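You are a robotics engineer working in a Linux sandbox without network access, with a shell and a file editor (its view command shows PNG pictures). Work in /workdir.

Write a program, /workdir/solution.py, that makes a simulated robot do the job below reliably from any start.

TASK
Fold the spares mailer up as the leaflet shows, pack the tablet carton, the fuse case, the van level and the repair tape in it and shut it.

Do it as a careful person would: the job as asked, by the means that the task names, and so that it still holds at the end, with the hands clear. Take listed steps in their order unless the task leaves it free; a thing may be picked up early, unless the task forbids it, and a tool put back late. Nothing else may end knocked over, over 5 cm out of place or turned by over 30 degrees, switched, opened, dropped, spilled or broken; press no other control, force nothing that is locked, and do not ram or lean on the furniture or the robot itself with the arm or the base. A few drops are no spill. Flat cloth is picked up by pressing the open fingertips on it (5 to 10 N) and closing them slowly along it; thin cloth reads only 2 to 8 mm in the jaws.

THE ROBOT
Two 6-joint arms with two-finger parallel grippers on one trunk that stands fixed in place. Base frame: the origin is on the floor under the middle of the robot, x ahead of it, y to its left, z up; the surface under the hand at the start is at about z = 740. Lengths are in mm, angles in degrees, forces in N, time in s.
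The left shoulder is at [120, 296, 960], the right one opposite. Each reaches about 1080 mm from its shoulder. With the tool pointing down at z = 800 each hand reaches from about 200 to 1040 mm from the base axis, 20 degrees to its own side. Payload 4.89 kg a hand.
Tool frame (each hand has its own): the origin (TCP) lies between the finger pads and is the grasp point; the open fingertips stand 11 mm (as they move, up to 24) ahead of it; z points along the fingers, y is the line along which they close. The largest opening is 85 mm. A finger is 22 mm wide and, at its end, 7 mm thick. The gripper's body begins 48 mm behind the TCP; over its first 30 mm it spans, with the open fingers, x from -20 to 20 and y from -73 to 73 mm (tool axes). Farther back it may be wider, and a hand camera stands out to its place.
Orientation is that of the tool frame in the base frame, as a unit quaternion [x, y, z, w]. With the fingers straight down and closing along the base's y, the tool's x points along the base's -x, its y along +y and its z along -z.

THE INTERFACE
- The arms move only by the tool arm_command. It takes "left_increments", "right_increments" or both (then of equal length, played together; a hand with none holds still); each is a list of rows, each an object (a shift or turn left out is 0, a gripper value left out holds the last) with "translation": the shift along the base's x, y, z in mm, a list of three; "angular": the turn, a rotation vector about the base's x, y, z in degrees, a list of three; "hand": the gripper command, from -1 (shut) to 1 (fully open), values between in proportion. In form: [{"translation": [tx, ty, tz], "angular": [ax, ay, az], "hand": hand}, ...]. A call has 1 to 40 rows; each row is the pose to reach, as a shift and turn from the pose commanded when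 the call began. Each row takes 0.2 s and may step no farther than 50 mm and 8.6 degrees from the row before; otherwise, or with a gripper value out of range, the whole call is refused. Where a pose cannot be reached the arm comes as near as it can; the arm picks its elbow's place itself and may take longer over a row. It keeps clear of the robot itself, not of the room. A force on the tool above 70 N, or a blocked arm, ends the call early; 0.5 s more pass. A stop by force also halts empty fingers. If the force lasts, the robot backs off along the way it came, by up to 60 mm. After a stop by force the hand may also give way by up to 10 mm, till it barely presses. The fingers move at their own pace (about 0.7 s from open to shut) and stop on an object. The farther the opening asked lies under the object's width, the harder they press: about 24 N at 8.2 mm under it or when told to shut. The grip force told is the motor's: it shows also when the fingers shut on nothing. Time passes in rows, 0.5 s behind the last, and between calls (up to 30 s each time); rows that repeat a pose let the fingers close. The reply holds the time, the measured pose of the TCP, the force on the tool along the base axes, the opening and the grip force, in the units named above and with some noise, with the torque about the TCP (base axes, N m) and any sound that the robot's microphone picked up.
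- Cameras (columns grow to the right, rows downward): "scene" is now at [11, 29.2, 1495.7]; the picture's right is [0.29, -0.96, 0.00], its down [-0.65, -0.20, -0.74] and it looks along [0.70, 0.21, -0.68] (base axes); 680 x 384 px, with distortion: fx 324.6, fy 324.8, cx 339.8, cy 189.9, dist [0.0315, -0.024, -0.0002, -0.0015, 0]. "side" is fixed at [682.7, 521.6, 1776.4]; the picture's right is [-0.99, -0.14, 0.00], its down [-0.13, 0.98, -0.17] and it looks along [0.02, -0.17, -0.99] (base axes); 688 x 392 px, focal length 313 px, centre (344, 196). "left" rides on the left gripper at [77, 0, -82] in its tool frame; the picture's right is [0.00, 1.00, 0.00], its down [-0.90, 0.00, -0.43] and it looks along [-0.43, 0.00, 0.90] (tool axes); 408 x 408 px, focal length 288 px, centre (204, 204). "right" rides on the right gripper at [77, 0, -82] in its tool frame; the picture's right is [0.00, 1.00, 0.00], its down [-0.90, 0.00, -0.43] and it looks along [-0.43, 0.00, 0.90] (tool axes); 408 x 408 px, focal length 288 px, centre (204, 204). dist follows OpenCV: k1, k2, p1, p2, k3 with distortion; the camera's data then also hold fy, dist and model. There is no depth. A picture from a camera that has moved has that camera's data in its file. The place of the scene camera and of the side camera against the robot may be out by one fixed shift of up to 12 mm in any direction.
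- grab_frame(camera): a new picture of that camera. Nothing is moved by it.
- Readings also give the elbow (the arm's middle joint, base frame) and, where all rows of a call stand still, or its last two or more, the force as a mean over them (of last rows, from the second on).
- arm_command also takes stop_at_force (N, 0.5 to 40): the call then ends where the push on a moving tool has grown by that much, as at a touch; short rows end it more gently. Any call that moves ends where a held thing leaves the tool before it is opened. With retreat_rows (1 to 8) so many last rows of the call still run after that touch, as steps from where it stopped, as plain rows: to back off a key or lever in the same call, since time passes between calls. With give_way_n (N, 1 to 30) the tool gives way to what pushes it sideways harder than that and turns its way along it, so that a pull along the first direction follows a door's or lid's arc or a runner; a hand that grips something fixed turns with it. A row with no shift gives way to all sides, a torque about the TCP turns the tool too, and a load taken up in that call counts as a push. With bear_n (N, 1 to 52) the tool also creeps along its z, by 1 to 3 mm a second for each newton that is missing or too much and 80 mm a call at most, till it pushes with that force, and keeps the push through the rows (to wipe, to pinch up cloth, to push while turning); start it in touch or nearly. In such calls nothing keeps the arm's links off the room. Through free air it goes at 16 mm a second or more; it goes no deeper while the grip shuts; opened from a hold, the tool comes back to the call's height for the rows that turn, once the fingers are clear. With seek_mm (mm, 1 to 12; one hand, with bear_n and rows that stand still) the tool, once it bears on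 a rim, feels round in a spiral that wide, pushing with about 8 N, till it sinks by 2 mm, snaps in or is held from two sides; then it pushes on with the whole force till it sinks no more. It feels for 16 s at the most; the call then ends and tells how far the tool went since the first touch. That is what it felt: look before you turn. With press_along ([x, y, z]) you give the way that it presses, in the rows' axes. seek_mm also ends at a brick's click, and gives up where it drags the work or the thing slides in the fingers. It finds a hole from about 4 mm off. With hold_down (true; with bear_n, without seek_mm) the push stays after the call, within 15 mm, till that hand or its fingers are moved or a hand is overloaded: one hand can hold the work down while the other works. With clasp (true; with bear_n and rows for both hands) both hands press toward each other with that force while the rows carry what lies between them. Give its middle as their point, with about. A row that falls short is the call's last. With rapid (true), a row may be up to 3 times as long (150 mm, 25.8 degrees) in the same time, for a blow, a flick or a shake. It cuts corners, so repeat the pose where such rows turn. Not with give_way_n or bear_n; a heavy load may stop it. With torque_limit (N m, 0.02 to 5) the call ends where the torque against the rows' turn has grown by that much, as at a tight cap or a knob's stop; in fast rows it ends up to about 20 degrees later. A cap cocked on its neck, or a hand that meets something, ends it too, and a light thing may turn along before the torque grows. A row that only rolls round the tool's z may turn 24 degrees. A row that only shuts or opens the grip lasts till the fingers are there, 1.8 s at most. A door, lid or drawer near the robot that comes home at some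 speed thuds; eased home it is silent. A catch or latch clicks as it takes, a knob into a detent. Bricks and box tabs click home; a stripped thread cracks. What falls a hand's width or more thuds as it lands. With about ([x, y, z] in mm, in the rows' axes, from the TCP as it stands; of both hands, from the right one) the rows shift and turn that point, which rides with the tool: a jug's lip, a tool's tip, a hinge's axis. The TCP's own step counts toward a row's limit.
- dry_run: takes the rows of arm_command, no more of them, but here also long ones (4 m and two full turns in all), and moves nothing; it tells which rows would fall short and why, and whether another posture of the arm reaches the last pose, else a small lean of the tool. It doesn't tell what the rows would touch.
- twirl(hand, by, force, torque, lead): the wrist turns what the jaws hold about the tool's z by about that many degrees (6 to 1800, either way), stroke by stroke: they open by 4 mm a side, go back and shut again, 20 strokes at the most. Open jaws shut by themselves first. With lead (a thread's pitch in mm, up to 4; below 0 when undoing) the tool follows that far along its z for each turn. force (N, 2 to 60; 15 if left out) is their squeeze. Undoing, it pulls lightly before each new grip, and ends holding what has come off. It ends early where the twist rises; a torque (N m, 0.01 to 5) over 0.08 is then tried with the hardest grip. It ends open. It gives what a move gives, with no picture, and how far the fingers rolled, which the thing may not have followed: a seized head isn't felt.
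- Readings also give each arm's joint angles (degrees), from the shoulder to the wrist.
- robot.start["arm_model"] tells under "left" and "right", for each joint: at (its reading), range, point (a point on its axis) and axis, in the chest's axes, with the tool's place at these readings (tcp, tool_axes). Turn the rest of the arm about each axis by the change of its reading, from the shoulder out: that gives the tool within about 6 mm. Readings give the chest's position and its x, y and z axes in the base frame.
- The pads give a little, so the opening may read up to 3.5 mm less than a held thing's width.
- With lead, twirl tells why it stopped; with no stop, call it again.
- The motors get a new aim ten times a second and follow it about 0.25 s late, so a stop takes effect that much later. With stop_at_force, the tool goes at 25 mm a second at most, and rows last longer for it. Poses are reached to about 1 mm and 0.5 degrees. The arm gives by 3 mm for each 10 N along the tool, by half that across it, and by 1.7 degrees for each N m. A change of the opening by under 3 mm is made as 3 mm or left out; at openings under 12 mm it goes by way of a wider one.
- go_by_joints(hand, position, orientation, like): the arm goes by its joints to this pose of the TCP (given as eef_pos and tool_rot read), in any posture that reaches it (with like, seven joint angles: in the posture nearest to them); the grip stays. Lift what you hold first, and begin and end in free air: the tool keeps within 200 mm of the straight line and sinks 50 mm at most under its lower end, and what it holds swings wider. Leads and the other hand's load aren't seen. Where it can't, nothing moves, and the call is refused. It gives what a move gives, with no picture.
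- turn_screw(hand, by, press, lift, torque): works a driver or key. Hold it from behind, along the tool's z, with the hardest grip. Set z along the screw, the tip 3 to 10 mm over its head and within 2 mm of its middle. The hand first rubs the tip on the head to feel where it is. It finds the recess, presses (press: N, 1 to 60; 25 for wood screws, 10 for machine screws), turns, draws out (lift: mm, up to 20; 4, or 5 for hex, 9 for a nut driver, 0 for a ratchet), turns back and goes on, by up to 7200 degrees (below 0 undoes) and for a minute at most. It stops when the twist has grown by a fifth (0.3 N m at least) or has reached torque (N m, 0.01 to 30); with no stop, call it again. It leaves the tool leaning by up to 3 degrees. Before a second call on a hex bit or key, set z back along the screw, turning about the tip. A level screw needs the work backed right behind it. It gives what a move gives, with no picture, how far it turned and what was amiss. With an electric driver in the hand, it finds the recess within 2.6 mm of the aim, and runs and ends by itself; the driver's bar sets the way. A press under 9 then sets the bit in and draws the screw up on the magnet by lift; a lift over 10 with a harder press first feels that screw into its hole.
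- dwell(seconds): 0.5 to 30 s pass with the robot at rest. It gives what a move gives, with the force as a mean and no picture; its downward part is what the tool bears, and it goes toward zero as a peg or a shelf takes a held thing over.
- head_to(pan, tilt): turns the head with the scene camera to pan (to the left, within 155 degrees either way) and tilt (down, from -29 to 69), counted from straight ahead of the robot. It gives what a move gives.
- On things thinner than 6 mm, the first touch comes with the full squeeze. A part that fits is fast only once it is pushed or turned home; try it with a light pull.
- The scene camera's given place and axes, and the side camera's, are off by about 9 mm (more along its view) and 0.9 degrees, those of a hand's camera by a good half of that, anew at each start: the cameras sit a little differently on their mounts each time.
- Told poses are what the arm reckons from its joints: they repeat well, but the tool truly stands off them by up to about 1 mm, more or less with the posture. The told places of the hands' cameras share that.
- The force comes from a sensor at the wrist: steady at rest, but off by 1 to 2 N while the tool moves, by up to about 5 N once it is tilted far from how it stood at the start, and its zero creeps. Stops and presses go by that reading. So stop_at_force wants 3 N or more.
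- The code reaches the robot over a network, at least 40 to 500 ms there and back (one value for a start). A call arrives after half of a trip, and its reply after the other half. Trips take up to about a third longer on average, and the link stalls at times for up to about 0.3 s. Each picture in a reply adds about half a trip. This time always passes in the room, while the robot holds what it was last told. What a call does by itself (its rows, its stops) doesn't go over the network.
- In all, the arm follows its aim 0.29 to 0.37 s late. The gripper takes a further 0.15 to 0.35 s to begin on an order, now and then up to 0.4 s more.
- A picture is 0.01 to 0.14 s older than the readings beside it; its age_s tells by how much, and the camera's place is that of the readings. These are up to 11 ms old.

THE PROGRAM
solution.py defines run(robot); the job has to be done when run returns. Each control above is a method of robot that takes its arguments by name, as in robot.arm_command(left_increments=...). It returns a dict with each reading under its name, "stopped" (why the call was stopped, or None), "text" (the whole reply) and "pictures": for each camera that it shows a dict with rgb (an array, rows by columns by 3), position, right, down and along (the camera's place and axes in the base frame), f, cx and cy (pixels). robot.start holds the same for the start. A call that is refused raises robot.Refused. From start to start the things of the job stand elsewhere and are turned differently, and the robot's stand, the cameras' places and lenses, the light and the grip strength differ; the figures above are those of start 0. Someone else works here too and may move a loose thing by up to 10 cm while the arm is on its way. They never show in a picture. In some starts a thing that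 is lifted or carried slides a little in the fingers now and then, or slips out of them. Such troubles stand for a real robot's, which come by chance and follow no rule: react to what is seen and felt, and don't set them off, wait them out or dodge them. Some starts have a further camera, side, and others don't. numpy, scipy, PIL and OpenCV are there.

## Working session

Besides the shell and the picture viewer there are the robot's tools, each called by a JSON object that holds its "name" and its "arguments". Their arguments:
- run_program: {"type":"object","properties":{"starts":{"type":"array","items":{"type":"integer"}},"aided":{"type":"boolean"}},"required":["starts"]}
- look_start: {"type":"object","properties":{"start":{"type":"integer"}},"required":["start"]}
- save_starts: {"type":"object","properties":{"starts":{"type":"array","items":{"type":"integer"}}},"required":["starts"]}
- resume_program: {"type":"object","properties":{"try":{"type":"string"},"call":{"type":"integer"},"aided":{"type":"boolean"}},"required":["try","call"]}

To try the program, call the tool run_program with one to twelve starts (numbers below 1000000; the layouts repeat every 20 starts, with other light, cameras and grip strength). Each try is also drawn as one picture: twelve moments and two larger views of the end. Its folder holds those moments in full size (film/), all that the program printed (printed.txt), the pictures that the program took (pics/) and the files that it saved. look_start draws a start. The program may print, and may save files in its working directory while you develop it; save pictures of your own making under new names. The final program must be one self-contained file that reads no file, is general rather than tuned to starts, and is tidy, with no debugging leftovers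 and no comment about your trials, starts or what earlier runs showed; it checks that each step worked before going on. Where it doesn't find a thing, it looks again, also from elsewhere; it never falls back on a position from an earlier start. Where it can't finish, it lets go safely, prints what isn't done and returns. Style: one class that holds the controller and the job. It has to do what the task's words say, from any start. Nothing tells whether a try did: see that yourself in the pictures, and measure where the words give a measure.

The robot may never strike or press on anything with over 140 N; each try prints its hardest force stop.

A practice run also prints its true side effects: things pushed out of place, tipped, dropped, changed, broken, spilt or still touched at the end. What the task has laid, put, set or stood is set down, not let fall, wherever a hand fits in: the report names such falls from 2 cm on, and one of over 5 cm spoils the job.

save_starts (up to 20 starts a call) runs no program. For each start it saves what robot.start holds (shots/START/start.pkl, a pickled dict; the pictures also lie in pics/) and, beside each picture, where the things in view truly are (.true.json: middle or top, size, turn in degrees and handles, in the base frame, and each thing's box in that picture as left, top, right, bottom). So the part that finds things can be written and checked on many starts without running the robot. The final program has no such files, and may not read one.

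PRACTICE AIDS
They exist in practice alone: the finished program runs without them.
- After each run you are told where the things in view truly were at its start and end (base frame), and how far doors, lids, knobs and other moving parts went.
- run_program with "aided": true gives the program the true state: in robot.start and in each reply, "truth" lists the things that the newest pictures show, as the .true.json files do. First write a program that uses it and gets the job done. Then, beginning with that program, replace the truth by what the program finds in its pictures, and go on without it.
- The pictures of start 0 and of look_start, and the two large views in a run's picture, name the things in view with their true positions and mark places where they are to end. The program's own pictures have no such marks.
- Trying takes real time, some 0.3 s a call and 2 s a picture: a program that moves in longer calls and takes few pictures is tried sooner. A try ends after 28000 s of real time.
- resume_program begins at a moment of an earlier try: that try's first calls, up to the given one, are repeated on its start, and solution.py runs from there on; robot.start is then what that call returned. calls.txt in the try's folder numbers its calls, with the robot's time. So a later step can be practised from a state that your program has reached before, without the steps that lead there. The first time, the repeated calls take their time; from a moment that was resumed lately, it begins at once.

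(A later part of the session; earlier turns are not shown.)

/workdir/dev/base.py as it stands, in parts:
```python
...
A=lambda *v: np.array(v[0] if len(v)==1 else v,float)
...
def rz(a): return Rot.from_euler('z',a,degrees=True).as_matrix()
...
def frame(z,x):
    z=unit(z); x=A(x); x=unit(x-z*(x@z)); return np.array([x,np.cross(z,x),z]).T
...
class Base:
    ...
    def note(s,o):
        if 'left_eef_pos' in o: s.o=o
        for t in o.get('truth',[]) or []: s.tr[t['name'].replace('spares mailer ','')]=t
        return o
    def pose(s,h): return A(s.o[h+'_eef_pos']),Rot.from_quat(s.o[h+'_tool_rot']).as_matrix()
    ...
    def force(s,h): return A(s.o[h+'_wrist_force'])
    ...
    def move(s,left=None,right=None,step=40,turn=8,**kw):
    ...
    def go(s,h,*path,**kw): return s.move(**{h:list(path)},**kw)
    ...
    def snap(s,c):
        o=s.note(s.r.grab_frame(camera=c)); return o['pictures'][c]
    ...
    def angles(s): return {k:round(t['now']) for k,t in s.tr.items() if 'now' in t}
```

```bash
cd /workdir; cat > dev/e2.py <<'E'
def run(robot):
    b=Base(robot)
    np.set_printoptions(suppress=True)
    def fr():
        m=b.tr['spares mailer']; c=A(m['centre']); c[2]=740; return c,rz(m['yaw'])
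    c,M=fr()
    def P(tip,z,x,L=24):
        R=M@frame(z,x); return (c+M@A(tip)-R[:,2]*L,R)
    def rep(tag,h):
        p,R=b.pose(h); t=b.tr; print(tag,'tip',(M.T@(p+R[:,2]*24-c)).round(1),'F',(M.T@b.force(h)).round(1),'fw',t['front wall']['now'],t['spares mailer']['centre'],t['spares mailer']['yaw'])
    zr=(-.35,-.6,-.72)
    b.move(left=[(*P((-10,-190,120),(0,0,-1),(1,0,0)),0)],right=[(*P((0,20,150),zr,(1,0,0)),0)])
    b.go('right',P((0,20,18),zr,(1,0,0))); rep('r','right')
    b.go('right',*[b.cmd['right']]*7,bear_n=6,press_along=[0,0,-1]); rep('r hold','right')
    p,R=b.cmd['right']
    b.go('right',(p+A(0,50,0),R),step=5,bear_n=6,press_along=[0,0,-1]); rep('dragged','right')
    b.go('right',(p+A(0,50,20),R)); c,M=fr()
    b.go('right',P((20,-32,18),zr,(1,0,0)))
    b.go('right',*[b.cmd['right']]*7,bear_n=20,hold_down=True,press_along=[0,0,-1]); rep('r hold','right')
    zl=(0,.7,-.7)
    L=lambda x,y,z:P((x,y,z),zl,(1,0,0))
    X=-26
    b.go('left',L(X,-140,10),L(X,-135,-20),L(X,-100,-20)); rep('under','left')
    for z in (-12,-8,-4,0,4,8,12,16): b.go('left',L(X,-100,z),step=3); rep(f'up {z}','left')
    for z in (8,0,-8,-20): b.go('left',L(X,-100,z),step=3); rep(f'down {z}','left')
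    def arc(a,r=40): a=np.radians(a); return L(X,-56.5-r*np.cos(a)-6*np.sin(a),1.5+r*np.sin(a)-6*np.cos(a))
    b.go('left',L(X,-100,-5))
    for top in (45,60,90):
        b.go('left',*[arc(a) for a in range(0,top+1,5)],step=5); rep(f'push {top}','left')
        for a in range(top-15,-1,-15): b.go('left',arc(a+8),arc(a),step=5); rep('  rel','left')
    b.note(robot.dwell(seconds=20)); rep('20 s','left')
    p,R=b.cmd['right']; b.go('right',(p+A(0,0,15),R),P((80,0,22),zr,(1,0,0)))
    b.go('right',*[b.cmd['right']]*7,bear_n=20,hold_down=True,press_along=[0,0,-1]); rep('r hold','right')
    for top in (110,130,150):
        b.go('left',*[arc(a,46) for a in range(0,top+1,5)],step=5); rep(f'push {top}','left')
        b.go('left',*[arc(a,46) for a in range(top,-1,-10)],step=8); rep('  rel','left')
    b.go('left',*[arc(a,46) for a in range(0,top+1,5)],step=5); rep(f'push {top}','left')
    b.note(robot.dwell(seconds=20)); rep('20 s','left')
    b.go('left',*[arc(a,46) for a in range(top,-1,-10)],step=8); rep('  rel','left')
    b.note(robot.dwell(seconds=30)); rep('30 s','left')
E
cat dev/base.py dev/e2.py > solution.py
```

```text
(no output)
```

{"name": "run_program", "arguments": {"starts": [4], "aided": true}}

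```text
start 4: the program ran to its end; ended at 203 s after 50 calls; force stops 0; side effects: spares is still touched; picture: runs/009_start4/film.png
truly, at the start (base frame, mm): spares mailer middle [779.0, 151.0, 741.0], turned -173.0 degrees; tablet carton middle [1025.0, -16.0, 749.0], turned 1.0 degrees; spares mailer inside top [779.0, 147.0, 743.0], turned -173.0 degrees; fuse case middle [1059.0, 198.0, 749.0], turned 129.0 degrees; van level middle [467.0, 126.0, 748.0], turned -37.0 degrees; repair tape middle [583.0, -121.0, 749.0], turned -21.0 degrees; spares mailer right front ear middle [649.0, 220.0, 741.0], turned to -0.0 degrees (shut 90.0, open 0.0); leaflet middle [740.0, -310.0, 873.0], turned -178.0 degrees; spares mailer right lid wing middle [692.0, -31.0, 741.0], turned to 0.0 degrees (shut 90.0, open 0.0); spares mailer front wall middle [768.0, 236.0, 741.0], turned to 0.0 degrees (shut 90.0, open 0.0); spares mailer right outer wall middle [652.0, 136.0, 741.0], turned to -0.0 degrees (shut 90.0, open 0.0); spares mailer right wall top middle [620.0, 132.0, 741.0], turned to 0.0 degrees (shut 90.0, open 0.0); spares mailer right back ear middle [670.0, 53.0, 741.0], turned to 0.0 degrees (shut 90.0, open 0.0); spares mailer right inner wall middle [588.0, 128.0, 741.0], turned to 0.0 degrees (shut 90.0, open 0.0); spares mailer tuck flap middle [810.0, -96.0, 741.0], turned to -0.0 degrees (shut 90.0, open 0.0); spares mailer lid middle [800.0, -17.0, 741.0], turned to -0.0 degrees (shut 90.0, open 0.0)
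truly, at the end (base frame, mm): spares mailer middle [777.0, 184.0, 741.0], turned -176.0 degrees; tablet carton middle [1025.0, -16.0, 749.0], turned 1.0 degrees; spares mailer inside top [778.0, 180.0, 743.0], turned -176.0 degrees; fuse case middle [1059.0, 198.0, 749.0], turned 129.0 degrees; van level middle [467.0, 126.0, 748.0], turned -37.0 degrees; repair tape middle [583.0, -121.0, 749.0], turned -21.0 degrees; spares mailer right outer wall middle [650.0, 175.0, 742.0], turned to 0.1 degrees (shut 90.0, open 0.0); spares mailer front wall middle [773.0, 245.0, 770.0], turned to 79.7 degrees (shut 90.0, open 0.0); spares mailer right front ear middle [654.0, 237.0, 769.0], turned to -0.1 degrees (shut 90.0, open 0.0); spares mailer right wall top middle [618.0, 173.0, 742.0], turned to -0.0 degrees (shut 90.0, open 0.0); spares mailer right back ear middle [664.0, 91.0, 742.0], turned to 0.0 degrees (shut 90.0, open 0.0); spares mailer right inner wall middle [586.0, 170.0, 742.0], turned to -0.0 degrees (shut 90.0, open 0.0); spares mailer back wall middle [783.0, 98.0, 742.0], turned to 0.0 degrees (shut 90.0, open 0.0); spares mailer left front ear middle [893.0, 254.0, 769.0], turned to -0.1 degrees (shut 90.0, open 0.0); spares mailer right lid wing middle [681.0, 6.0, 742.0], turned to 0.0 degrees (shut 90.0, open 0.0); spares mailer left outer wall middle [905.0, 193.0, 742.0], turned to 0.1 degrees (shut 90.0, open 0.0)
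truly, parts that move: spares mailer right front ear turns from 90 (shut) to 0 (open) degrees: -0 at the start, -0.1 to -0 on the way, -0.1 at the end; spares mailer right lid wing turns from 90 (shut) to 0 (open) degrees: 0 at the start, 0 to 0 on the way, 0 at the end; spares mailer front wall turns from 90 (shut) to 0 (open) degrees: 0 at the start, 0 to 134.1 on the way, 79.7 at the end; spares mailer right outer wall turns from 90 (shut) to 0 (open) degrees: -0 at the start, -0 to 0.3 on the way, 0.1 at the end; spares mailer right wall top turns from 90 (shut) to 0 (open) degrees: 0 at the start, 0 to 0 on the way, -0 at the end; spares mailer right back ear turns from 90 (shut) to 0 (open) degrees: 0 at the start, 0 to 0 on the way, 0 at the end; spares mailer right inner wall turns from 90 (shut) to 0 (open) degrees: 0 at the start, 0 to 0 on the way, -0 at the end; spares mailer tuck flap turns from 90 (shut) to 0 (open) degrees: -0 at the start, -0 to -0 on the way, -0 at the end
] F [-1.3  1.7  0.1] fw 16.7 [782.0, 191.0, 741.0] -174.0
push 45 tip [-25.9 -89.1  24.7] F [ 0.3 -0.7 -4.7] fw 51.5 [782.0, 191.0, 741.0] -174.0
  rel tip [-26.  -94.4  17.1] F [ 0.2 -0.4 -0.3] fw 42.1 [782.0, 191.0, 741.0] -174.0
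  rel tip [-25.9 -96.8   6.7] F [-0.6 -0.1  0.6] fw 32.8 [782.0, 191.0, 741.0] -174.0
  rel tip [-25.4 -96.9  -4.1] F [-0.7  0.8  0.7] fw 25.2 [782.0, 191.0, 741.0] -174.0
push 60 tip [-26.  -81.7  33.1] F [-2.1 -1.9 -3.6] fw 63.2 [782.0, 191.0, 741.0] -174.0
  rel tip [-26.  -89.6  27.3] F [-0.4 -0.3 -0.1] fw 52.9 [782.0, 191.0, 741.0] -174.0
  rel tip [-25.3 -94.1  17.1] F [-0.3 -0.5  0. ] fw 42.5 [782.0, 191.0, 741.0] -174.0
  rel tip [-25.2 -96.8   6.9] F [-1.1  1.3  0.3] fw 33.2 [782.0, 191.0, 741.0] -174.0
  rel tip [-25.6 -96.5  -3.4] F [-1.4  1.4  0.5] fw 29.9 [782.0, 191.0, 741.0] -174.0
push 90 tip [-25.9 -63.   42.2] F [-0.8 -2.3 -2.3] fw 85.8 [782.0, 191.0, 741.0] -174.0
  rel tip [-25.7 -72.5  40. ] F [-1.  -0.7  1.9] fw 75.4 [782.0, 191.0, 741.0] -174.0
  rel tip [-25.7 -81.9  33.9] F [-0.3  0.2  0.1] fw 63.5 [782.0, 191.0, 741.0] -174.0
  rel tip [-25.3 -88.9  26.3] F [-0.8  0.4  0.4] fw 52.9 [782.0, 191.0, 741.0] -174.0
  rel tip [-25.3 -93.7  17.2] F [-1.1  1.1  0.6] fw 42.7 [782.0, 191.0, 741.0] -174.0
  rel tip [-25.4 -96.7   6.6] F [-0.8  0.8  0.6] fw 42.4 [782.0, 191.0, 741.0] -174.0
  rel tip [-25.5 -96.8  -3.6] F [-0.6  0.8  0.5] fw 42.4 [782.0, 191.0, 741.0] -174.0
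20 s tip [-25.5 -96.8  -3.5] F [-0.2  0.6  0.7] fw 42.3 [782.0, 191.0, 741.0] -175.0
r hold tip [80.3  0.5  7. ] F [ 5.1  1.6 20.7] fw 42.2 [776.0, 188.0, 741.0] -174.0
push 110 tip [-25.8 -47.5  48.8] F [-1.  -2.8  1.5] fw 99.5 [777.0, 188.0, 741.0] -174.0
  rel tip [ -27.6 -107.7   -1.6] F [ -5.4 -10.1   4.1] fw 8.1 [777.0, 184.0, 741.0] -176.0
push 130 tip [-25.3 -31.9  43.8] F [-1.1 -1.4  4.7] fw 112.8 [777.0, 184.0, 741.0] -176.0
  rel tip [ -25.5 -102.8   -3.5] F [-0.5  1.5  1. ] fw 58.0 [777.0, 184.0, 741.0] -176.0
push 150 tip [-25.4 -20.2  31.6] F [-0.6 -0.6  4.7] fw 133.4 [777.0, 184.0, 741.0] -176.0
  rel tip [ -25.7 -102.7   -3.8] F [-0.9  1.3  1.3] fw 69.4 [777.0, 184.0, 741.0] -176.0
push 150 tip [-25.3 -20.   31.8] F [-1.1 -0.5  4.4] fw 133.7 [777.0, 184.0, 741.0] -176.0
20 s tip [-25.3 -19.8  31.6] F [-1.7 -0.1  4. ] fw 134.1 [777.0, 184.0, 741.0] -176.0
  rel tip [ -25.2 -102.5   -3.2] F [-0.2  0.6  1. ] fw 79.7 [777.0, 184.0, 741.0] -176.0
30 s tip [ -26.  -102.5   -3.9] F [-1.   0.8  0.4] fw 79.7 [777.0, 184.0, 741.0] -176.0
```

```bash
cd /workdir; head -c 2500 $(ls -d runs/* | tail -1)/printed.txt
```

```text
r tip [-0.3 20.3 18.6] F [ 1.1  0.4 -0.8] fw 0.0 [779.0, 151.0, 741.0] -173.0
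r hold tip [-0.4 20.2  7.4] F [2.3 1.  6.4] fw 0.0 [779.0, 151.0, 741.0] -173.0
dragged tip [ -5.9 -28.2   7.6] F [2.1 3.9 5.9] fw 0.0 [781.0, 192.0, 741.0] -174.0
r hold tip [ 20.  -33.8   7.1] F [ 5.1  2.4 19.5] fw 0.0 [781.0, 193.0, 741.0] -174.0
under tip [ -26.  -102.3  -19.4] F [-0.8 -5.5 -1.2] fw 8.2 [782.0, 191.0, 741.0] -174.0
up -12 tip [ -26.  -100.8  -13. ] F [-3.1 -2.2 -3.5] fw 14.6 [782.0, 191.0, 741.0] -174.0
up -8 tip [-26.  -99.8  -9.3] F [-3.3 -1.3 -3.7] fw 18.4 [782.0, 191.0, 741.0] -174.0
up -4 tip [-25.2 -99.5  -4.7] F [ 0.4 -0.4 -3.9] fw 22.4 [782.0, 191.0, 741.0] -174.0
up 0 tip [-26.1 -99.6  -0.2] F [-1.9 -0.2 -3.8] fw 25.7 [782.0, 191.0, 741.0] -174.0
up 4 tip [-25.5 -99.6   3.5] F [-0.8 -0.2 -4.6] fw 28.6 [782.0, 191.0, 741.0] -174.0
up 8 tip [-26.1 -99.4   7.6] F [ 0.1  0.4 -4.2] fw 31.5 [782.0, 191.0, 741.0] -174.0
up 12 tip [-25.8 -99.4  11.1] F [-1.4  0.4 -4.5] fw 34.2 [782.0, 191.0, 741.0] -174.0
up 16 tip [ -25.7 -100.    15.4] F [ 1.6 -0.6 -3.6] fw 36.9 [782.0, 191.0, 741.0] -174.0
down 8 tip [ -26.1 -101.     9.6] F [-0.1 -2.  -0.5] fw 31.9 [782.0, 191.0, 741.0] -174.0
down 0 tip [ -26.1 -100.4    1. ] F [-1.  -1.4  0.4] fw 26.2 [782.0, 191.0, 741.0] -174.0
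down -8 tip [-25.6 -99.9  -7.5] F [-0.6  1.2 -0.1] fw 20.1 [782.0, 191.0, 741.0] -174.0
down -20 tip [-25.7 -99.4 -19.5] F [-1.3  1.7  0.1] fw 16.7 [782.0, 191.0, 741.0] -174.0
push 45 tip [-25.9 -89.1  24.7] F [ 0.3 -0.7 -4.7] fw 51.5 [782.0, 191.0, 741.0] -174.0
  rel tip [-26.  -94.4  17.1] F [ 0.2 -0.4 -0.3] fw 42.1 [782.0, 191.0, 741.0] -174.0
  rel tip [-25.9 -96.8   6.7] F [-0.6 -0.1  0.6] fw 32.8 [782.0, 191.0, 741.0] -174.0
  rel tip [-25.4 -96.9  -4.1] F [-0.7  0.8  0.7] fw 25.2 [782.0, 191.0, 741.0] -174.0
push 60 tip [-26.  -81.7  33.1] F [-2.1 -1.9 -3.6] fw 63.2 [782.0, 191.0, 741.0] -174.0
  rel tip [-26.  -89.6  27.3] F [-0.4 -0.3 -0.1] fw 52.9 [782.0, 191.0, 741.0] -174.0
  rel tip [-25.3 -94.1  17.1] F [-0.3 -0.5  0. ] fw 42.5 [782.0, 191.0, 741.0] -174.0
  rel tip [-25.2 -96.8   6.9] F [-1.1  1.3  0.3] fw 33.2 [782.0, 191.0, 741.0] -174.0
  rel tip [-25.6 -96.5  -3.4] F [-1.4  1.4  0.5] fw 29.9 [782.0, 191.0, 741.0] -174.0
push 90 tip [-25.9 -63.   42.2] F [-0.8 -2.3 -2.3] fw 85.8 [782.0, 191.0, 741.0] -174.0
  rel tip [-25.7 -72.5  40. ] F [-1.  -0.7  1.9] fw 75.4 [782.0, 191.0, 741.0] -174.0
  rel tip [-25.7 -81.9  33.9] F [-0.3  0.2  0.1] fw 63.5 [782.0, 191.0, 741.0] -174
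```

```bash
cd /workdir; tail -12 runs/009_start4/calls.txt; cat > dev/e3.py <<'E'
def run(robot):
    b=Base(robot)
    np.set_printoptions(suppress=True)
    b.snap('left')
    def fr():
        m=b.tr['spares mailer']; c=A(m['centre']); c[2]=740; return c,rz(m['yaw'])
    c,M=fr()
    def P(tip,z,x,L=24):
        R=M@frame(z,x); return (c+M@A(tip)-R[:,2]*L,R)
    def rep(tag,h):
        p,R=b.pose(h); t=b.tr; print(tag,'F',(M.T@b.force(h)).round(1),'fw',t['front wall']['now'],t['spares mailer']['centre'],t['spares mailer']['yaw'])
    zl=(0,.7,-.7); X=-26
    L=lambda x,y,z:P((x,y,z),zl,(1,0,0))
    def arc(a,r=46): a=np.radians(a); return L(X,-56.5-r*np.cos(a)-6*np.sin(a),1.5+r*np.sin(a)-6*np.cos(a))
    rep('start','left')
    b.go('left',arc(30),arc(60))
    def cyc(top,t):
        b.go('left',*[arc(a) for a in range(60,top+1,10)],step=9); rep(f'push {top}','left')
        for i in range(0,t,30): b.note(robot.dwell(seconds=min(30,t-i)))
        if t: rep(f' {t} s','left')
        b.go('left',*[arc(a) for a in range(top,59,-10)],step=9); rep('  rel','left')
    cyc(150,0); cyc(150,0); cyc(150,20); cyc(150,60); cyc(170,0); cyc(170,5); cyc(170,10); cyc(170,30)
E
cat dev/base.py dev/e3.py > solution.py
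```

```text
39 94.3 s arm_command
40 96.8 s arm_command
41 102.7 s arm_command
42 108.4 s arm_command
43 114.9 s arm_command
44 121.3 s arm_command
45 128.6 s arm_command
46 135.9 s arm_command
47 143.2 s arm_command
48 164.2 s dwell
49 171.4 s arm_command
50 202.3 s dwell
```

{"name": "resume_program", "arguments": {"try": "009_start4", "call": 47, "aided": true}}

```text
start 4: the program ran to its end; ended at 329 s after 24 calls; force stops 0; side effects: spares is still touched; picture: runs/010_start4/film.png
truly, at the start (base frame, mm): spares mailer middle [779.0, 151.0, 741.0], turned -173.0 degrees; tablet carton middle [1025.0, -16.0, 749.0], turned 1.0 degrees; spares mailer inside top [779.0, 147.0, 743.0], turned -173.0 degrees; fuse case middle [1059.0, 198.0, 749.0], turned 129.0 degrees; van level middle [467.0, 126.0, 748.0], turned -37.0 degrees; repair tape middle [583.0, -121.0, 749.0], turned -21.0 degrees; spares mailer right front ear middle [649.0, 220.0, 741.0], turned to -0.0 degrees (shut 90.0, open 0.0); leaflet middle [740.0, -310.0, 873.0], turned -178.0 degrees; spares mailer right lid wing middle [692.0, -31.0, 741.0], turned to 0.0 degrees (shut 90.0, open 0.0); spares mailer front wall middle [768.0, 236.0, 741.0], turned to 0.0 degrees (shut 90.0, open 0.0); spares mailer right outer wall middle [652.0, 136.0, 741.0], turned to -0.0 degrees (shut 90.0, open 0.0); spares mailer right wall top middle [620.0, 132.0, 741.0], turned to 0.0 degrees (shut 90.0, open 0.0); spares mailer right back ear middle [670.0, 53.0, 741.0], turned to 0.0 degrees (shut 90.0, open 0.0); spares mailer right inner wall middle [588.0, 128.0, 741.0], turned to 0.0 degrees (shut 90.0, open 0.0); spares mailer tuck flap middle [810.0, -96.0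, 741.0], turned to -0.0 degrees (shut 90.0, open 0.0); spares mailer lid middle [800.0, -17.0, 741.0], turned to -0.0 degrees (shut 90.0, open 0.0)
truly, at the end (base frame, mm): spares mailer middle [779.0, 179.0, 741.0], turned -179.0 degrees; tablet carton middle [1025.0, -16.0, 749.0], turned 1.0 degrees; spares mailer inside top [779.0, 175.0, 743.0], turned -179.0 degrees; fuse case middle [1059.0, 198.0, 749.0], turned 129.0 degrees; van level middle [467.0, 126.0, 748.0], turned -37.0 degrees; repair tape middle [583.0, -121.0, 749.0], turned -21.0 degrees; spares mailer right outer wall middle [652.0, 176.0, 742.0], turned to 0.1 degrees (shut 90.0, open 0.0); spares mailer front wall middle [778.0, 235.0, 770.0], turned to 90.9 degrees (shut 90.0, open 0.0); spares mailer right wall top middle [619.0, 175.0, 742.0], turned to -0.0 degrees (shut 90.0, open 0.0); spares mailer right front ear middle [660.0, 243.0, 769.0], turned to -26.3 degrees (shut 90.0, open 0.0); spares mailer right back ear middle [662.0, 92.0, 742.0], turned to 0.0 degrees (shut 90.0, open 0.0); spares mailer left front ear middle [895.0, 249.0, 769.0], turned to -26.3 degrees (shut 90.0, open 0.0); spares mailer right inner wall middle [588.0, 174.0, 742.0], turned to -0.0 degrees (shut 90.0, open 0.0); spares mailer back wall middle [781.0, 93.0, 741.0], turned to 0.0 degrees (shut 90.0, open 0.0); spares mailer left outer wall middle [907.0, 182.0, 742.0], turned to 0.0 degrees (shut 90.0, open 0.0); spares mailer right lid wing middle [675.0, 6.0, 741.0], turned to 0.0 degrees (shut 90.0, open 0.0)
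truly, parts that move: spares mailer right front ear turns from 90 (shut) to 0 (open) degrees: -0 at the start, -48.8 to -0 on the way, -26.3 at the end; spares mailer right lid wing turns from 90 (shut) to 0 (open) degrees: 0 at the start, 0 to 0 on the way, 0 at the end; spares mailer front wall turns from 90 (shut) to 0 (open) degrees: 0 at the start, 0 to 151.9 on the way, 90.9 at the end; spares mailer right outer wall turns from 90 (shut) to 0 (open) degrees: -0 at the start, -0 to 0.3 on the way, 0.1 at the end; spares mailer right wall top turns from 90 (shut) to 0 (open) degrees: 0 at the start, 0 to 0 on the way, -0 at the end; spares mailer right back ear turns from 90 (shut) to 0 (open) degrees: 0 at the start, 0 to 0 on the way, 0 at the end; spares mailer right inner wall turns from 90 (shut) to 0 (open) degrees: 0 at the start, 0 to 0 on the way, -0 at the end; spares mailer tuck flap turns from 90 (shut) to 0 (open) degrees: -0 at the start, -0 to -0 on the way, -0 at the end
start F [-1.  -0.5  4.4] fw 133.9 [777.0, 184.0, 741.0] -176.0
push 150 F [ 0.8 -7.1  7.5] fw 139.9 [777.0, 183.0, 741.0] -176.0
  rel F [-0.7  1.2  0.8] fw 78.2 [778.0, 183.0, 741.0] -176.0
push 150 F [ 1.3 -6.3  6.8] fw 139.7 [778.0, 183.0, 741.0] -176.0
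  rel F [-0.5  1.2  0.6] fw 80.0 [778.0, 183.0, 741.0] -176.0
push 150 F [ 0.7 -6.3  7.2] fw 139.8 [778.0, 183.0, 741.0] -177.0
 20 s F [-1.1 -3.3  6.5] fw 140.7 [778.0, 182.0, 741.0] -177.0
  rel F [-0.6  0.8  0.6] fw 83.9 [778.0, 182.0, 741.0] -177.0
push 150 F [ 4.  -6.1  7.9] fw 139.3 [778.0, 182.0, 741.0] -177.0
 60 s F [ 0.2 -3.2  7. ] fw 140.0 [778.0, 181.0, 741.0] -178.0
  rel F [-0.9  1.6  0.7] fw 83.9 [778.0, 181.0, 741.0] -178.0
push 170 F [  7.5 -10.4  25.4] fw 147.9 [779.0, 180.0, 741.0] -178.0
  rel F [-0.2  0.8  1.1] fw 86.6 [779.0, 180.0, 741.0] -178.0
push 170 F [ 7.3 -9.2 20.7] fw 151.8 [779.0, 180.0, 741.0] -178.0
 5 s F [ 5.9 -8.3 19.9] fw 151.9 [779.0, 180.0, 741.0] -178.0
  rel F [-1.1  1.4  0.9] fw 90.5 [779.0, 180.0, 741.0] -178.0
push 170 F [ 6.9 -8.9 20.2] fw 151.8 [779.0, 180.0, 741.0] -178.0
 10 s F [ 5.7 -8.  19.8] fw 151.9 [779.0, 180.0, 741.0] -178.0
  rel F [-0.9  0.6  0.3] fw 90.8 [779.0, 180.0, 741.0] -178.0
push 170 F [ 6.2 -9.1 19.9] fw 151.8 [779.0, 180.0, 741.0] -178.0
 30 s F [ 3.5 -6.3 19.3] fw 151.9 [779.0, 179.0, 741.0] -179.0
  rel F [-0.4  0.8  0.8] fw 90.9 [779.0, 179.0, 741.0] -179.0
```

```bash
cd /workdir; pip list 2>/dev/null | head -40; cat > dev/e4.py <<'E'
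def run(robot):
    b=Base(robot)
    np.set_printoptions(suppress=True)
    m=b.tr['spares mailer']; c=A(m['centre']); c[2]=740; M=rz(m['yaw'])
    def P(tip,z,x,off=(0,0,24)):
        R=M@frame(z,x); return (c+M@A(tip)-R@A(off),R)
    if m['yaw']==-173:
        h,o,edge,inw,hold,zr,xh='left','right',A(-40,-114.5,0),A(0,1,0),A(30,-30,0),(-.6,-.35,-.72),(1,0,0)
    elif m['yaw']==-172:
        h,o,edge,inw,hold,zr,xh='right','left',A(220,0,0),A(-1,0,0),A(55,-20,0),(.3,.5,-.8),(1,0,0)
    else:
        h,o,edge,inw,hold,zr,xh='right','left',A(0,277,0),A(0,-1,0),A(0,25,0),(0,.5,-.8),(1,0,0)
    z=inw*np.sin(np.radians(4))+A(0,0,-1); x=A(1,0,0) if inw[1] else A(0,1,0)
    sgn=-np.sign(frame(z,x)[:,1]@inw); off=A(0,sgn*42.6,11)
    L=lambda d,zz:P(edge+inw*d+A(0,0,zz),z,x,off)
    def rep(tag):
        p,R=b.pose(h); t=b.tr; q=M.T@(p+R@off-c)-edge; F=M.T@b.force(h)
        print(tag,'d,z',round(q@inw,1),round(q[2],1),'F',round(F@inw,1),round(F[2],1),{k:v for k,v in b.angles().items() if v},t['spares mailer']['centre'],b.o[h+'_grip_width'],b.o['t'])
    b.move(**{h:[L(-8,100),L(-8,8)],o:[(*P(hold+A(0,0,150),zr,xh),0),P(hold+A(0,0,14),zr,xh)]})
    b.go(o,*[b.cmd[o]]*3,bear_n=22,hold_down=True,press_along=[0,0,-1]); b.snap(h); rep('held')
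    for F in (4,7,12):
        b.go(h,L(-6,2.5))
        b.go(h,*[b.cmd[h]]*2,bear_n=2,press_along=[0,0,-1]); rep('table')
        b.go(h,*[b.cmd[h]]*3,bear_n=F,press_along=list(M@inw)); rep(f'edge {F}')
        p,R=b.cmd[h]
        b.go(h,(p+A(0,0,10),R),step=2,bear_n=F,press_along=list(M@inw)); rep(' up')
        if F==7:
            p,R=b.cmd[h]
        if F==12:
            p,R=b.cmd[h]
            b.go(h,(p+A(0,0,15),R),step=3,bear_n=7,press_along=list(M@inw)); rep(' up')
            b.snap(h)
        p,R=b.cmd[h]; b.go(h,(p-M@inw*25,R),L(-15,4)); rep(' released')
E
cat dev/base.py dev/e4.py > solution.py
```

```text
(no output)
```

{"name": "run_program", "arguments": {"starts": [4,6,9], "aided": true}}

```text
start 4: the program ran to its end; ended at 35 s after 20 calls; force stops 0; side effects: spares is still touched; picture: runs/011_start4/film.png
truly, at the start (base frame, mm): spares mailer middle [779.0, 151.0, 741.0], turned -173.0 degrees; tablet carton middle [1025.0, -16.0, 749.0], turned 1.0 degrees; spares mailer inside top [779.0, 147.0, 743.0], turned -173.0 degrees; fuse case middle [1059.0, 198.0, 749.0], turned 129.0 degrees; van level middle [467.0, 126.0, 748.0], turned -37.0 degrees; repair tape middle [583.0, -121.0, 749.0], turned -21.0 degrees; spares mailer right front ear middle [649.0, 220.0, 741.0], turned to -0.0 degrees (shut 90.0, open 0.0); leaflet middle [740.0, -310.0, 873.0], turned -178.0 degrees; spares mailer right lid wing middle [692.0, -31.0, 741.0], turned to 0.0 degrees (shut 90.0, open 0.0); spares mailer front wall middle [768.0, 236.0, 741.0], turned to 0.0 degrees (shut 90.0, open 0.0); spares mailer right outer wall middle [652.0, 136.0, 741.0], turned to -0.0 degrees (shut 90.0, open 0.0); spares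 mailer right wall top middle [620.0, 132.0, 741.0], turned to 0.0 degrees (shut 90.0, open 0.0); spares mailer right back ear middle [670.0, 53.0, 741.0], turned to 0.0 degrees (shut 90.0, open 0.0); spares mailer right inner wall middle [588.0, 128.0, 741.0], turned to 0.0 degrees (shut 90.0, open 0.0); spares mailer tuck flap middle [810.0, -96.0, 741.0], turned to -0.0 degrees (shut 90.0, open 0.0); spares mailer lid middle [800.0, -17.0, 741.0], turned to -0.0 degrees (shut 90.0, open 0.0)
truly, at the end (base frame, mm): spares mailer middle [779.0, 150.0, 741.0], turned -174.0 degrees; tablet carton middle [1025.0, -16.0, 749.0], turned 1.0 degrees; spares mailer inside top [780.0, 146.0, 743.0], turned -174.0 degrees; fuse case middle [1059.0, 198.0, 749.0], turned 129.0 degrees; van level middle [467.0, 126.0, 748.0], turned -37.0 degrees; repair tape middle [583.0, -121.0, 749.0], turned -21.0 degrees; spares mailer front wall middle [770.0, 235.0, 741.0], turned to 0.0 degrees (shut 90.0, open 0.0); spares mailer left front ear middle [889.0, 247.0, 742.0], turned to 0.0 degrees (shut 90.0, open 0.0); spares mailer right outer wall middle [652.0, 136.0, 742.0], turned to 0.0 degrees (shut 90.0, open 0.0); spares mailer right front ear middle [651.0, 221.0, 742.0], turned to 0.0 degrees (shut 90.0, open 0.0); spares mailer back wall middle [788.0, 65.0, 742.0], turned to 0.0 degrees (shut 90.0, open 0.0); spares mailer right wall top middle [620.0, 133.0, 742.0], turned to -0.0 degrees (shut 90.0, open 0.0); spares mailer left outer wall middle [906.0, 164.0, 742.0], turned to 0.2 degrees (shut 90.0, open 0.0); spares mailer right back ear middle [669.0, 54.0, 742.0], turned to 0.0 degrees (shut 90.0, open 0.0); spares mailer right inner wall middle [589.0,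 130.0, 742.0], turned to -0.0 degrees (shut 90.0, open 0.0); spares mailer left wall top middle [938.0, 167.0, 742.0], turned to -0.0 degrees (shut 90.0, open 0.0)
truly, parts that move: spares mailer right front ear turns from 90 (shut) to 0 (open) degrees: -0 at the start, -0 to -0 on the way, 0 at the end; spares mailer right lid wing turns from 90 (shut) to 0 (open) degrees: 0 at the start, 0 to 0 on the way, 0 at the end; spares mailer front wall turns from 90 (shut) to 0 (open) degrees: 0 at the start, 0 to 9.2 on the way, 0 at the end; spares mailer right outer wall turns from 90 (shut) to 0 (open) degrees: -0 at the start, -0 to -0 on the way, 0 at the end; spares mailer right wall top turns from 90 (shut) to 0 (open) degrees: 0 at the start, 0 to 0 on the way, -0 at the end; spares mailer right back ear turns from 90 (shut) to 0 (open) degrees: 0 at the start, 0 to 0 on the way, 0 at the end; spares mailer right inner wall turns from 90 (shut) to 0 (open) degrees: 0 at the start, 0 to 0 on the way, -0 at the end; spares mailer tuck flap turns from 90 (shut) to 0 (open) degrees: -0 at the start, -0 to -0 on the way, -0 at the end
held d,z -7.6 8.5 F 0.4 0.2 {} [779.0, 152.0, 741.0] 85.3 5.5
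table d,z -5.7 1.2 F -0.1 0.3 {} [779.0, 152.0, 741.0] 85.3 8.8
edge 4 d,z -2.1 1.6 F -0.5 0.6 {} [779.0, 152.0, 741.0] 85.3 10.4
 up d,z 3.1 12.0 F 0.1 0.3 {} [779.0, 152.0, 741.0] 85.3 12.5
 released d,z -15.0 3.7 F 0.1 -0.2 {} [779.0, 152.0, 741.0] 85.3 14.1
table d,z -5.9 0.4 F 0.3 -0.1 {} [779.0, 152.0, 741.0] 85.3 16.9
edge 7 d,z -0.4 0.5 F -2.4 -0.4 {} [779.0, 152.0, 741.0] 85.3 18.5
 up d,z 2.7 10.4 F 0.7 0.4 {} [779.0, 152.0, 741.0] 85.3 20.6
 released d,z -14.5 3.0 F -0.3 0.4 {} [779.0, 152.0, 741.0] 85.3 23.0
table d,z -5.9 -0.1 F -0.2 1.0 {} [779.0, 152.0, 741.0] 85.3 26.7
edge 12 d,z 1.2 -0.1 F -8.7 1.0 {} [779.0, 151.0, 741.0] 85.7 28.3
 up d,z 2.8 9.0 F -8.3 -1.4 {'front wall': 9} [779.0, 150.0, 741.0] 85.7 30.4
 up d,z 10.1 24.8 F 0.0 -0.8 {} [779.0, 150.0, 741.0] 85.3 32.5
 released d,z -15.2 4.2 F -0.2 0.5 {} [779.0, 150.0, 741.0] 85.3 34.6

start 6: the program ran to its end; ended at 26 s after 20 calls; force stops 0; side effects: spares is still touched; picture: runs/011_start6/film.png
truly, at the start (base frame, mm): spares mailer middle [793.0, 153.0, 741.0], turned -172.0 degrees; tablet carton middle [1019.0, -23.0, 749.0], turned -120.0 degrees; spares mailer inside top [794.0, 149.0, 743.0], turned -172.0 degrees; fuse case middle [1080.0, 147.0, 749.0], turned -123.0 degrees; van level middle [421.0, -6.0, 748.0], turned -75.0 degrees; repair tape middle [610.0, -25.0, 749.0], turned 78.0 degrees; spares mailer right front ear middle [663.0, 220.0, 741.0], turned to -0.0 degrees (shut 90.0, open 0.0); spares mailer front wall middle [782.0, 238.0, 741.0], turned to 0.0 degrees (shut 90.0, open 0.0); spares mailer right outer wall middle [667.0, 136.0, 741.0], turned to -0.0 degrees (shut 90.0, open 0.0); spares mailer right wall top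 middle [635.0, 132.0, 741.0], turned to 0.0 degrees (shut 90.0, open 0.0); spares mailer right inner wall middle [603.0, 127.0, 741.0], turned to 0.0 degrees (shut 90.0, open 0.0); spares mailer right lid wing middle [709.0, -30.0, 741.0], turned to 0.0 degrees (shut 90.0, open 0.0); spares mailer left front ear middle [900.0, 253.0, 741.0], turned to -0.0 degrees (shut 90.0, open 0.0); spares mailer tuck flap middle [827.0, -94.0, 741.0], turned to -0.0 degrees (shut 90.0, open 0.0); spares mailer right back ear middle [686.0, 54.0, 741.0], turned to 0.0 degrees (shut 90.0, open 0.0); spares mailer left outer wall middle [919.0, 170.0, 741.0], turned to -0.0 degrees (shut 90.0, open 0.0)
truly, at the end (base frame, mm): spares mailer middle [795.0, 153.0, 741.0], turned -172.0 degrees; tablet carton middle [1019.0, -23.0, 749.0], turned -120.0 degrees; spares mailer inside top [795.0, 149.0, 743.0], turned -172.0 degrees; fuse case middle [1080.0, 147.0, 749.0], turned -123.0 degrees; van level middle [421.0, -6.0, 748.0], turned -75.0 degrees; repair tape middle [610.0, -25.0, 749.0], turned 78.0 degrees; spares mailer right inner wall middle [605.0, 127.0, 742.0], turned to 0.4 degrees (shut 90.0, open 0.0); spares mailer right wall top middle [636.0, 132.0, 742.0], turned to 0.4 degrees (shut 90.0, open 0.0); spares mailer right outer wall middle [668.0, 136.0, 741.0], turned to 0.0 degrees (shut 90.0, open 0.0); spares mailer front wall middle [783.0, 238.0, 741.0], turned to 0.0 degrees (shut 90.0, open 0.0); spares mailer right front ear middle [665.0, 220.0, 742.0], turned to 0.0 degrees (shut 90.0, open 0.0); spares mailer right back ear middle [687.0, 54.0, 742.0], turned to 0.0 degrees (shut 90.0, open 0.0); spares mailer back wall middle [806.0, 68.0, 741.0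], turned to 0.0 degrees (shut 90.0, open 0.0); spares mailer left front ear middle [902.0, 253.0, 742.0], turned to 0.0 degrees (shut 90.0, open 0.0); spares mailer left outer wall middle [921.0, 170.0, 741.0], turned to 0.0 degrees (shut 90.0, open 0.0); spares mailer right lid wing middle [710.0, -30.0, 742.0], turned to 0.0 degrees (shut 90.0, open 0.0)
truly, parts that move: spares mailer right front ear turns from 90 (shut) to 0 (open) degrees: -0 at the start, -0 to -0 on the way, 0 at the end; spares mailer front wall turns from 90 (shut) to 0 (open) degrees: 0 at the start, 0 to 0 on the way, 0 at the end; spares mailer right outer wall turns from 90 (shut) to 0 (open) degrees: -0 at the start, -0 to 6.6 on the way, 0 at the end; spares mailer right wall top turns from 90 (shut) to 0 (open) degrees: 0 at the start, 0 to 5.6 on the way, 0.4 at the end; spares mailer right inner wall turns from 90 (shut) to 0 (open) degrees: 0 at the start, 0 to 5.2 on the way, 0.4 at the end; spares mailer right lid wing turns from 90 (shut) to 0 (open) degrees: 0 at the start, 0 to 0 on the way, 0 at the end; spares mailer left front ear turns from 90 (shut) to 0 (open) degrees: -0 at the start, -0 to -0 on the way, 0 at the end; spares mailer tuck flap turns from 90 (shut) to 0 (open) degrees: -0 at the start, -0 to -0 on the way, -0 at the end
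held d,z -8.7 8.1 F -0.3 -0.5 {} [793.0, 153.0, 741.0] 85.2 5.2
table d,z -6.4 1.1 F -0.5 0.3 {} [793.0, 153.0, 741.0] 85.2 7.2
edge 4 d,z -3.3 1.3 F -0.4 -0.2 {} [793.0, 153.0, 741.0] 85.2 8.5
 up d,z 1.4 11.1 F -0.1 -0.4 {} [793.0, 153.0, 741.0] 85.2 10.2
 released d,z -13.8 3.6 F -0.7 0.3 {} [793.0, 153.0, 741.0] 85.2 12.1
table d,z -4.9 0.2 F 0.3 0.7 {} [793.0, 153.0, 741.0] 85.2 14.4
edge 7 d,z 0.6 0.6 F -0.1 -0.4 {} [793.0, 153.0, 741.0] 85.2 15.7
 up d,z 9.8 10.4 F -0.3 -0.4 {} [793.0, 153.0, 741.0] 85.2 17.4
 released d,z -15.0 3.5 F -0.2 0.1 {} [793.0, 153.0, 741.0] 85.2 18.5
table d,z -5.2 0.3 F -0.6 0.1 {} [793.0, 153.0, 741.0] 85.2 20.4
edge 12 d,z 2.2 0.6 F -7.7 1.4 {} [794.0, 153.0, 741.0] 85.2 21.7
 up d,z 4.0 9.6 F -9.3 0.3 {'right wall top': 4, 'right inner wall': 4} [795.0, 153.0, 741.0] 85.6 23.4
 up d,z 6.5 25.2 F -2.5 -1.0 {'right outer wall': 7, 'right wall top': 6, 'right inner wall': 5} [795.0, 153.0, 741.0] 85.2 25.1
 released d,z -14.3 4.4 F -0.0 -0.1 {} [795.0, 153.0, 741.0] 85.2 26.2

start 9: the program ran to its end; ended at 36 s after 20 calls; force stops 0; side effects: spares is still touched; picture: runs/011_start9/film.png
truly, at the start (base frame, mm): spares mailer middle [775.0, 133.0, 741.0], turned 156.0 degrees; tablet carton middle [1004.0, 180.0, 749.0], turned -24.0 degrees; spares mailer inside top [773.0, 129.0, 743.0], turned 156.0 degrees; fuse case middle [1061.0, -79.0, 749.0], turned -175.0 degrees; van level middle [503.0, 43.0, 748.0], turned 131.0 degrees; repair tape middle [486.0, -49.0, 749.0], turned 37.0 degrees; spares mailer tuck flap middle [673.0, -95.0, 741.0], turned to -0.0 degrees (shut 90.0, open 0.0); spares mailer lid middle [706.0, -22.0, 741.0], turned to -0.0 degrees (shut 90.0, open 0.0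); spares mailer right lid wing middle [606.0, 21.0, 741.0], turned to 0.0 degrees (shut 90.0, open 0.0); spares mailer left lid wing middle [804.0, -67.0, 741.0], turned to 0.0 degrees (shut 90.0, open 0.0); leaflet middle [881.0, -301.0, 873.0], turned -178.0 degrees; spares mailer right inner wall middle [599.0, 211.0, 741.0], turned to 0.0 degrees (shut 90.0, open 0.0); spares mailer right wall top middle [628.0, 198.0, 741.0], turned to 0.0 degrees (shut 90.0, open 0.0); spares mailer right front ear middle [699.0, 259.0, 741.0], turned to -0.0 degrees (shut 90.0, open 0.0); spares mailer right outer wall middle [658.0, 185.0, 741.0], turned to -0.0 degrees (shut 90.0, open 0.0); spares mailer back wall middle [740.0, 55.0, 741.0], turned to -0.0 degrees (shut 90.0, open 0.0)
truly, at the end (base frame, mm): spares mailer middle [775.0, 133.0, 741.0], turned 156.0 degrees; tablet carton middle [1004.0, 180.0, 749.0], turned -24.0 degrees; spares mailer inside top [773.0, 129.0, 743.0], turned 156.0 degrees; fuse case middle [1061.0, -79.0, 749.0], turned -175.0 degrees; van level middle [503.0, 43.0, 748.0], turned 131.0 degrees; repair tape middle [486.0, -49.0, 749.0], turned 37.0 degrees; spares mailer tuck flap middle [674.0, -95.0, 742.0], turned to -0.0 degrees (shut 90.0, open 0.0); spares mailer back wall middle [740.0, 55.0, 741.0], turned to 0.0 degrees (shut 90.0, open 0.0); spares mailer lid middle [706.0, -22.0, 742.0], turned to -0.0 degrees (shut 90.0, open 0.0); spares mailer front wall middle [810.0, 211.0, 741.0], turned to 0.0 degrees (shut 90.0, open 0.0); spares mailer left outer wall middle [892.0, 81.0, 741.0], turned to 0.0 degrees (shut 90.0, open 0.0); spares mailer right outer wall middle [658.0, 185.0, 741.0], turned to 0.0 degrees (shut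 90.0, open 0.0); spares mailer right lid wing middle [607.0, 21.0, 742.0], turned to -0.0 degrees (shut 90.0, open 0.0); spares mailer left lid wing middle [805.0, -67.0, 742.0], turned to -0.0 degrees (shut 90.0, open 0.0); spares mailer left back ear middle [850.0, 7.0, 741.0], turned to 0.0 degrees (shut 90.0, open 0.0); spares mailer right back ear middle [631.0, 105.0, 742.0], turned to 0.0 degrees (shut 90.0, open 0.0)
truly, parts that move: spares mailer tuck flap turns from 90 (shut) to 0 (open) degrees: -0 at the start, -0 to -0 on the way, -0 at the end; spares mailer lid turns from 90 (shut) to 0 (open) degrees: -0 at the start, -0 to -0 on the way, -0 at the end; spares mailer right lid wing turns from 90 (shut) to 0 (open) degrees: 0 at the start, 0 to 0 on the way, -0 at the end; spares mailer left lid wing turns from 90 (shut) to 0 (open) degrees: 0 at the start, 0 to 0 on the way, -0 at the end; spares mailer right inner wall turns from 90 (shut) to 0 (open) degrees: 0 at the start, 0 to 0 on the way, 0 at the end; spares mailer right wall top turns from 90 (shut) to 0 (open) degrees: 0 at the start, 0 to 0 on the way, 0 at the end; spares mailer right front ear turns from 90 (shut) to 0 (open) degrees: -0 at the start, -0 to -0 on the way, -0 at the end; spares mailer right outer wall turns from 90 (shut) to 0 (open) degrees: -0 at the start, -0 to -0 on the way, 0 at the end
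held d,z -8.5 8.0 F -0.3 1.1 {} [775.0, 133.0, 741.0] 85.1 5.3
table d,z -6.6 1.5 F -0.6 0.5 {} [775.0, 133.0, 741.0] 85.1 8.9
edge 4 d,z -4.1 1.8 F -0.5 0.3 {} [775.0, 133.0, 741.0] 85.1 10.6
 up d,z 0.2 12.0 F -1.1 -0.3 {} [775.0, 133.0, 741.0] 85.1 12.7
 released d,z -14.5 3.3 F -0.4 0.9 {} [775.0, 133.0, 741.0] 85.1 14.3
table d,z -5.6 0.2 F 0.0 0.8 {} [775.0, 133.0, 741.0] 85.1 18.1
edge 7 d,z -1.2 0.4 F -0.6 0.6 {} [775.0, 133.0, 741.0] 85.1 19.8
 up d,z 7.1 10.5 F -0.8 0.2 {} [775.0, 133.0, 741.0] 85.1 21.9
 released d,z -14.1 3.8 F -0.7 0.9 {} [775.0, 133.0, 741.0] 85.1 24.3
table d,z -5.4 1.2 F -0.8 0.8 {} [775.0, 133.0, 741.0] 85.1 27.2
edge 12 d,z 1.6 1.5 F -1.1 0.0 {} [775.0, 133.0, 741.0] 85.1 29.0
 up d,z 15.0 11.4 F -0.6 0.0 {} [775.0, 133.0, 741.0] 85.1 31.1
 up d,z 23.6 26.8 F -0.4 0.1 {} [775.0, 133.0, 741.0] 85.1 33.2
 released d,z -15.2 3.6 F -0.3 0.8 {} [775.0, 133.0, 741.0] 85.1 35.3
```

```bash
cd /workdir; ls -l --time-style=full-iso runs | tail -4; for d in $(ls -d runs/* | tail -3); do echo $d; cat $d/printed.txt; done
```

```text
drwxr-xr-x 4 agent agent 4096 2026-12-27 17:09:27.930436295 +0000 010_start4
drwxr-xr-x 4 agent agent 4096 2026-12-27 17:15:58.622450575 +0000 011_start4
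drwxr-xr-x 4 agent agent 4096 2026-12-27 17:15:21.842449230 +0000 011_start6
drwxr-xr-x 4 agent agent 4096 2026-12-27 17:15:50.518450279 +0000 011_start9
runs/011_start4
held d,z -7.6 8.5 F 0.4 0.2 {} [779.0, 152.0, 741.0] 85.3 5.5
table d,z -5.7 1.2 F -0.1 0.3 {} [779.0, 152.0, 741.0] 85.3 8.8
edge 4 d,z -2.1 1.6 F -0.5 0.6 {} [779.0, 152.0, 741.0] 85.3 10.4
 up d,z 3.1 12.0 F 0.1 0.3 {} [779.0, 152.0, 741.0] 85.3 12.5
 released d,z -15.0 3.7 F 0.1 -0.2 {} [779.0, 152.0, 741.0] 85.3 14.1
table d,z -5.9 0.4 F 0.3 -0.1 {} [779.0, 152.0, 741.0] 85.3 16.9
edge 7 d,z -0.4 0.5 F -2.4 -0.4 {} [779.0, 152.0, 741.0] 85.3 18.5
 up d,z 2.7 10.4 F 0.7 0.4 {} [779.0, 152.0, 741.0] 85.3 20.6
 released d,z -14.5 3.0 F -0.3 0.4 {} [779.0, 152.0, 741.0] 85.3 23.0
table d,z -5.9 -0.1 F -0.2 1.0 {} [779.0, 152.0, 741.0] 85.3 26.7
edge 12 d,z 1.2 -0.1 F -8.7 1.0 {} [779.0, 151.0, 741.0] 85.7 28.3
 up d,z 2.8 9.0 F -8.3 -1.4 {'front wall': 9} [779.0, 150.0, 741.0] 85.7 30.4
 up d,z 10.1 24.8 F 0.0 -0.8 {} [779.0, 150.0, 741.0] 85.3 32.5
 released d,z -15.2 4.2 F -0.2 0.5 {} [779.0, 150.0, 741.0] 85.3 34.6
runs/011_start6
held d,z -8.7 8.1 F -0.3 -0.5 {} [793.0, 153.0, 741.0] 85.2 5.2
table d,z -6.4 1.1 F -0.5 0.3 {} [793.0, 153.0, 741.0] 85.2 7.2
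edge 4 d,z -3.3 1.3 F -0.4 -0.2 {} [793.0, 153.0, 741.0] 85.2 8.5
 up d,z 1.4 11.1 F -0.1 -0.4 {} [793.0, 153.0, 741.0] 85.2 10.2
 released d,z -13.8 3.6 F -0.7 0.3 {} [793.0, 153.0, 741.0] 85.2 12.1
table d,z -4.9 0.2 F 0.3 0.7 {} [793.0, 153.0, 741.0] 85.2 14.4
edge 7 d,z 0.6 0.6 F -0.1 -0.4 {} [793.0, 153.0, 741.0] 85.2 15.7
 up d,z 9.8 10.4 F -0.3 -0.4 {} [793.0, 153.0, 741.0] 85.2 17.4
 released d,z -15.0 3.5 F -0.2 0.1 {} [793.0, 153.0, 741.0] 85.2 18.5
table d,z -5.2 0.3 F -0.6 0.1 {} [793.0, 153.0, 741.0] 85.2 20.4
edge 12 d,z 2.2 0.6 F -7.7 1.4 {} [794.0, 153.0, 741.0] 85.2 21.7
 up d,z 4.0 9.6 F -9.3 0.3 {'right wall top': 4, 'right inner wall': 4} [795.0, 153.0, 741.0] 85.6 23.4
 up d,z 6.5 25.2 F -2.5 -1.0 {'right outer wall': 7, 'right wall top': 6, 'right inner wall': 5} [795.0, 153.0, 741.0] 85.2 25.1
 released d,z -14.3 4.4 F -0.0 -0.1 {} [795.0, 153.0, 741.0] 85.2 26.2
runs/011_start9
held d,z -8.5 8.0 F -0.3 1.1 {} [775.0, 133.0, 741.0] 85.1 5.3
table d,z -6.6 1.5 F -0.6 0.5 {} [775.0, 133.0, 741.0] 85.1 8.9
edge 4 d,z -4.1 1.8 F -0.5 0.3 {} [775.0, 133.0, 741.0] 85.1 10.6
 up d,z 0.2 12.0 F -1.1 -0.3 {} [775.0, 133.0, 741.0] 85.1 12.7
 released d,z -14.5 3.3 F -0.4 0.9 {} [775.0, 133.0, 741.0] 85.1 14.3
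table d,z -5.6 0.2 F 0.0 0.8 {} [775.0, 133.0, 741.0] 85.1 18.1
edge 7 d,z -1.2 0.4 F -0.6 0.6 {} [775.0, 133.0, 741.0] 85.1 19.8
 up d,z 7.1 10.5 F -0.8 0.2 {} [775.0, 133.0, 741.0] 85.1 21.9
 released d,z -14.1 3.8 F -0.7 0.9 {} [775.0, 133.0, 741.0] 85.1 24.3
table d,z -5.4 1.2 F -0.8 0.8 {} [775.0, 133.0, 741.0] 85.1 27.2
edge 12 d,z 1.6 1.5 F -1.1 0.0 {} [775.0, 133.0, 741.0] 85.1 29.0
 up d,z 15.0 11.4 F -0.6 0.0 {} [775.0, 133.0, 741.0] 85.1 31.1
 up d,z 23.6 26.8 F -0.4 0.1 {} [775.0, 133.0, 741.0] 85.1 33.2
 released d,z -15.2 3.6 F -0.3 0.8 {} [775.0, 133.0, 741.0] 85.1 35.3
```

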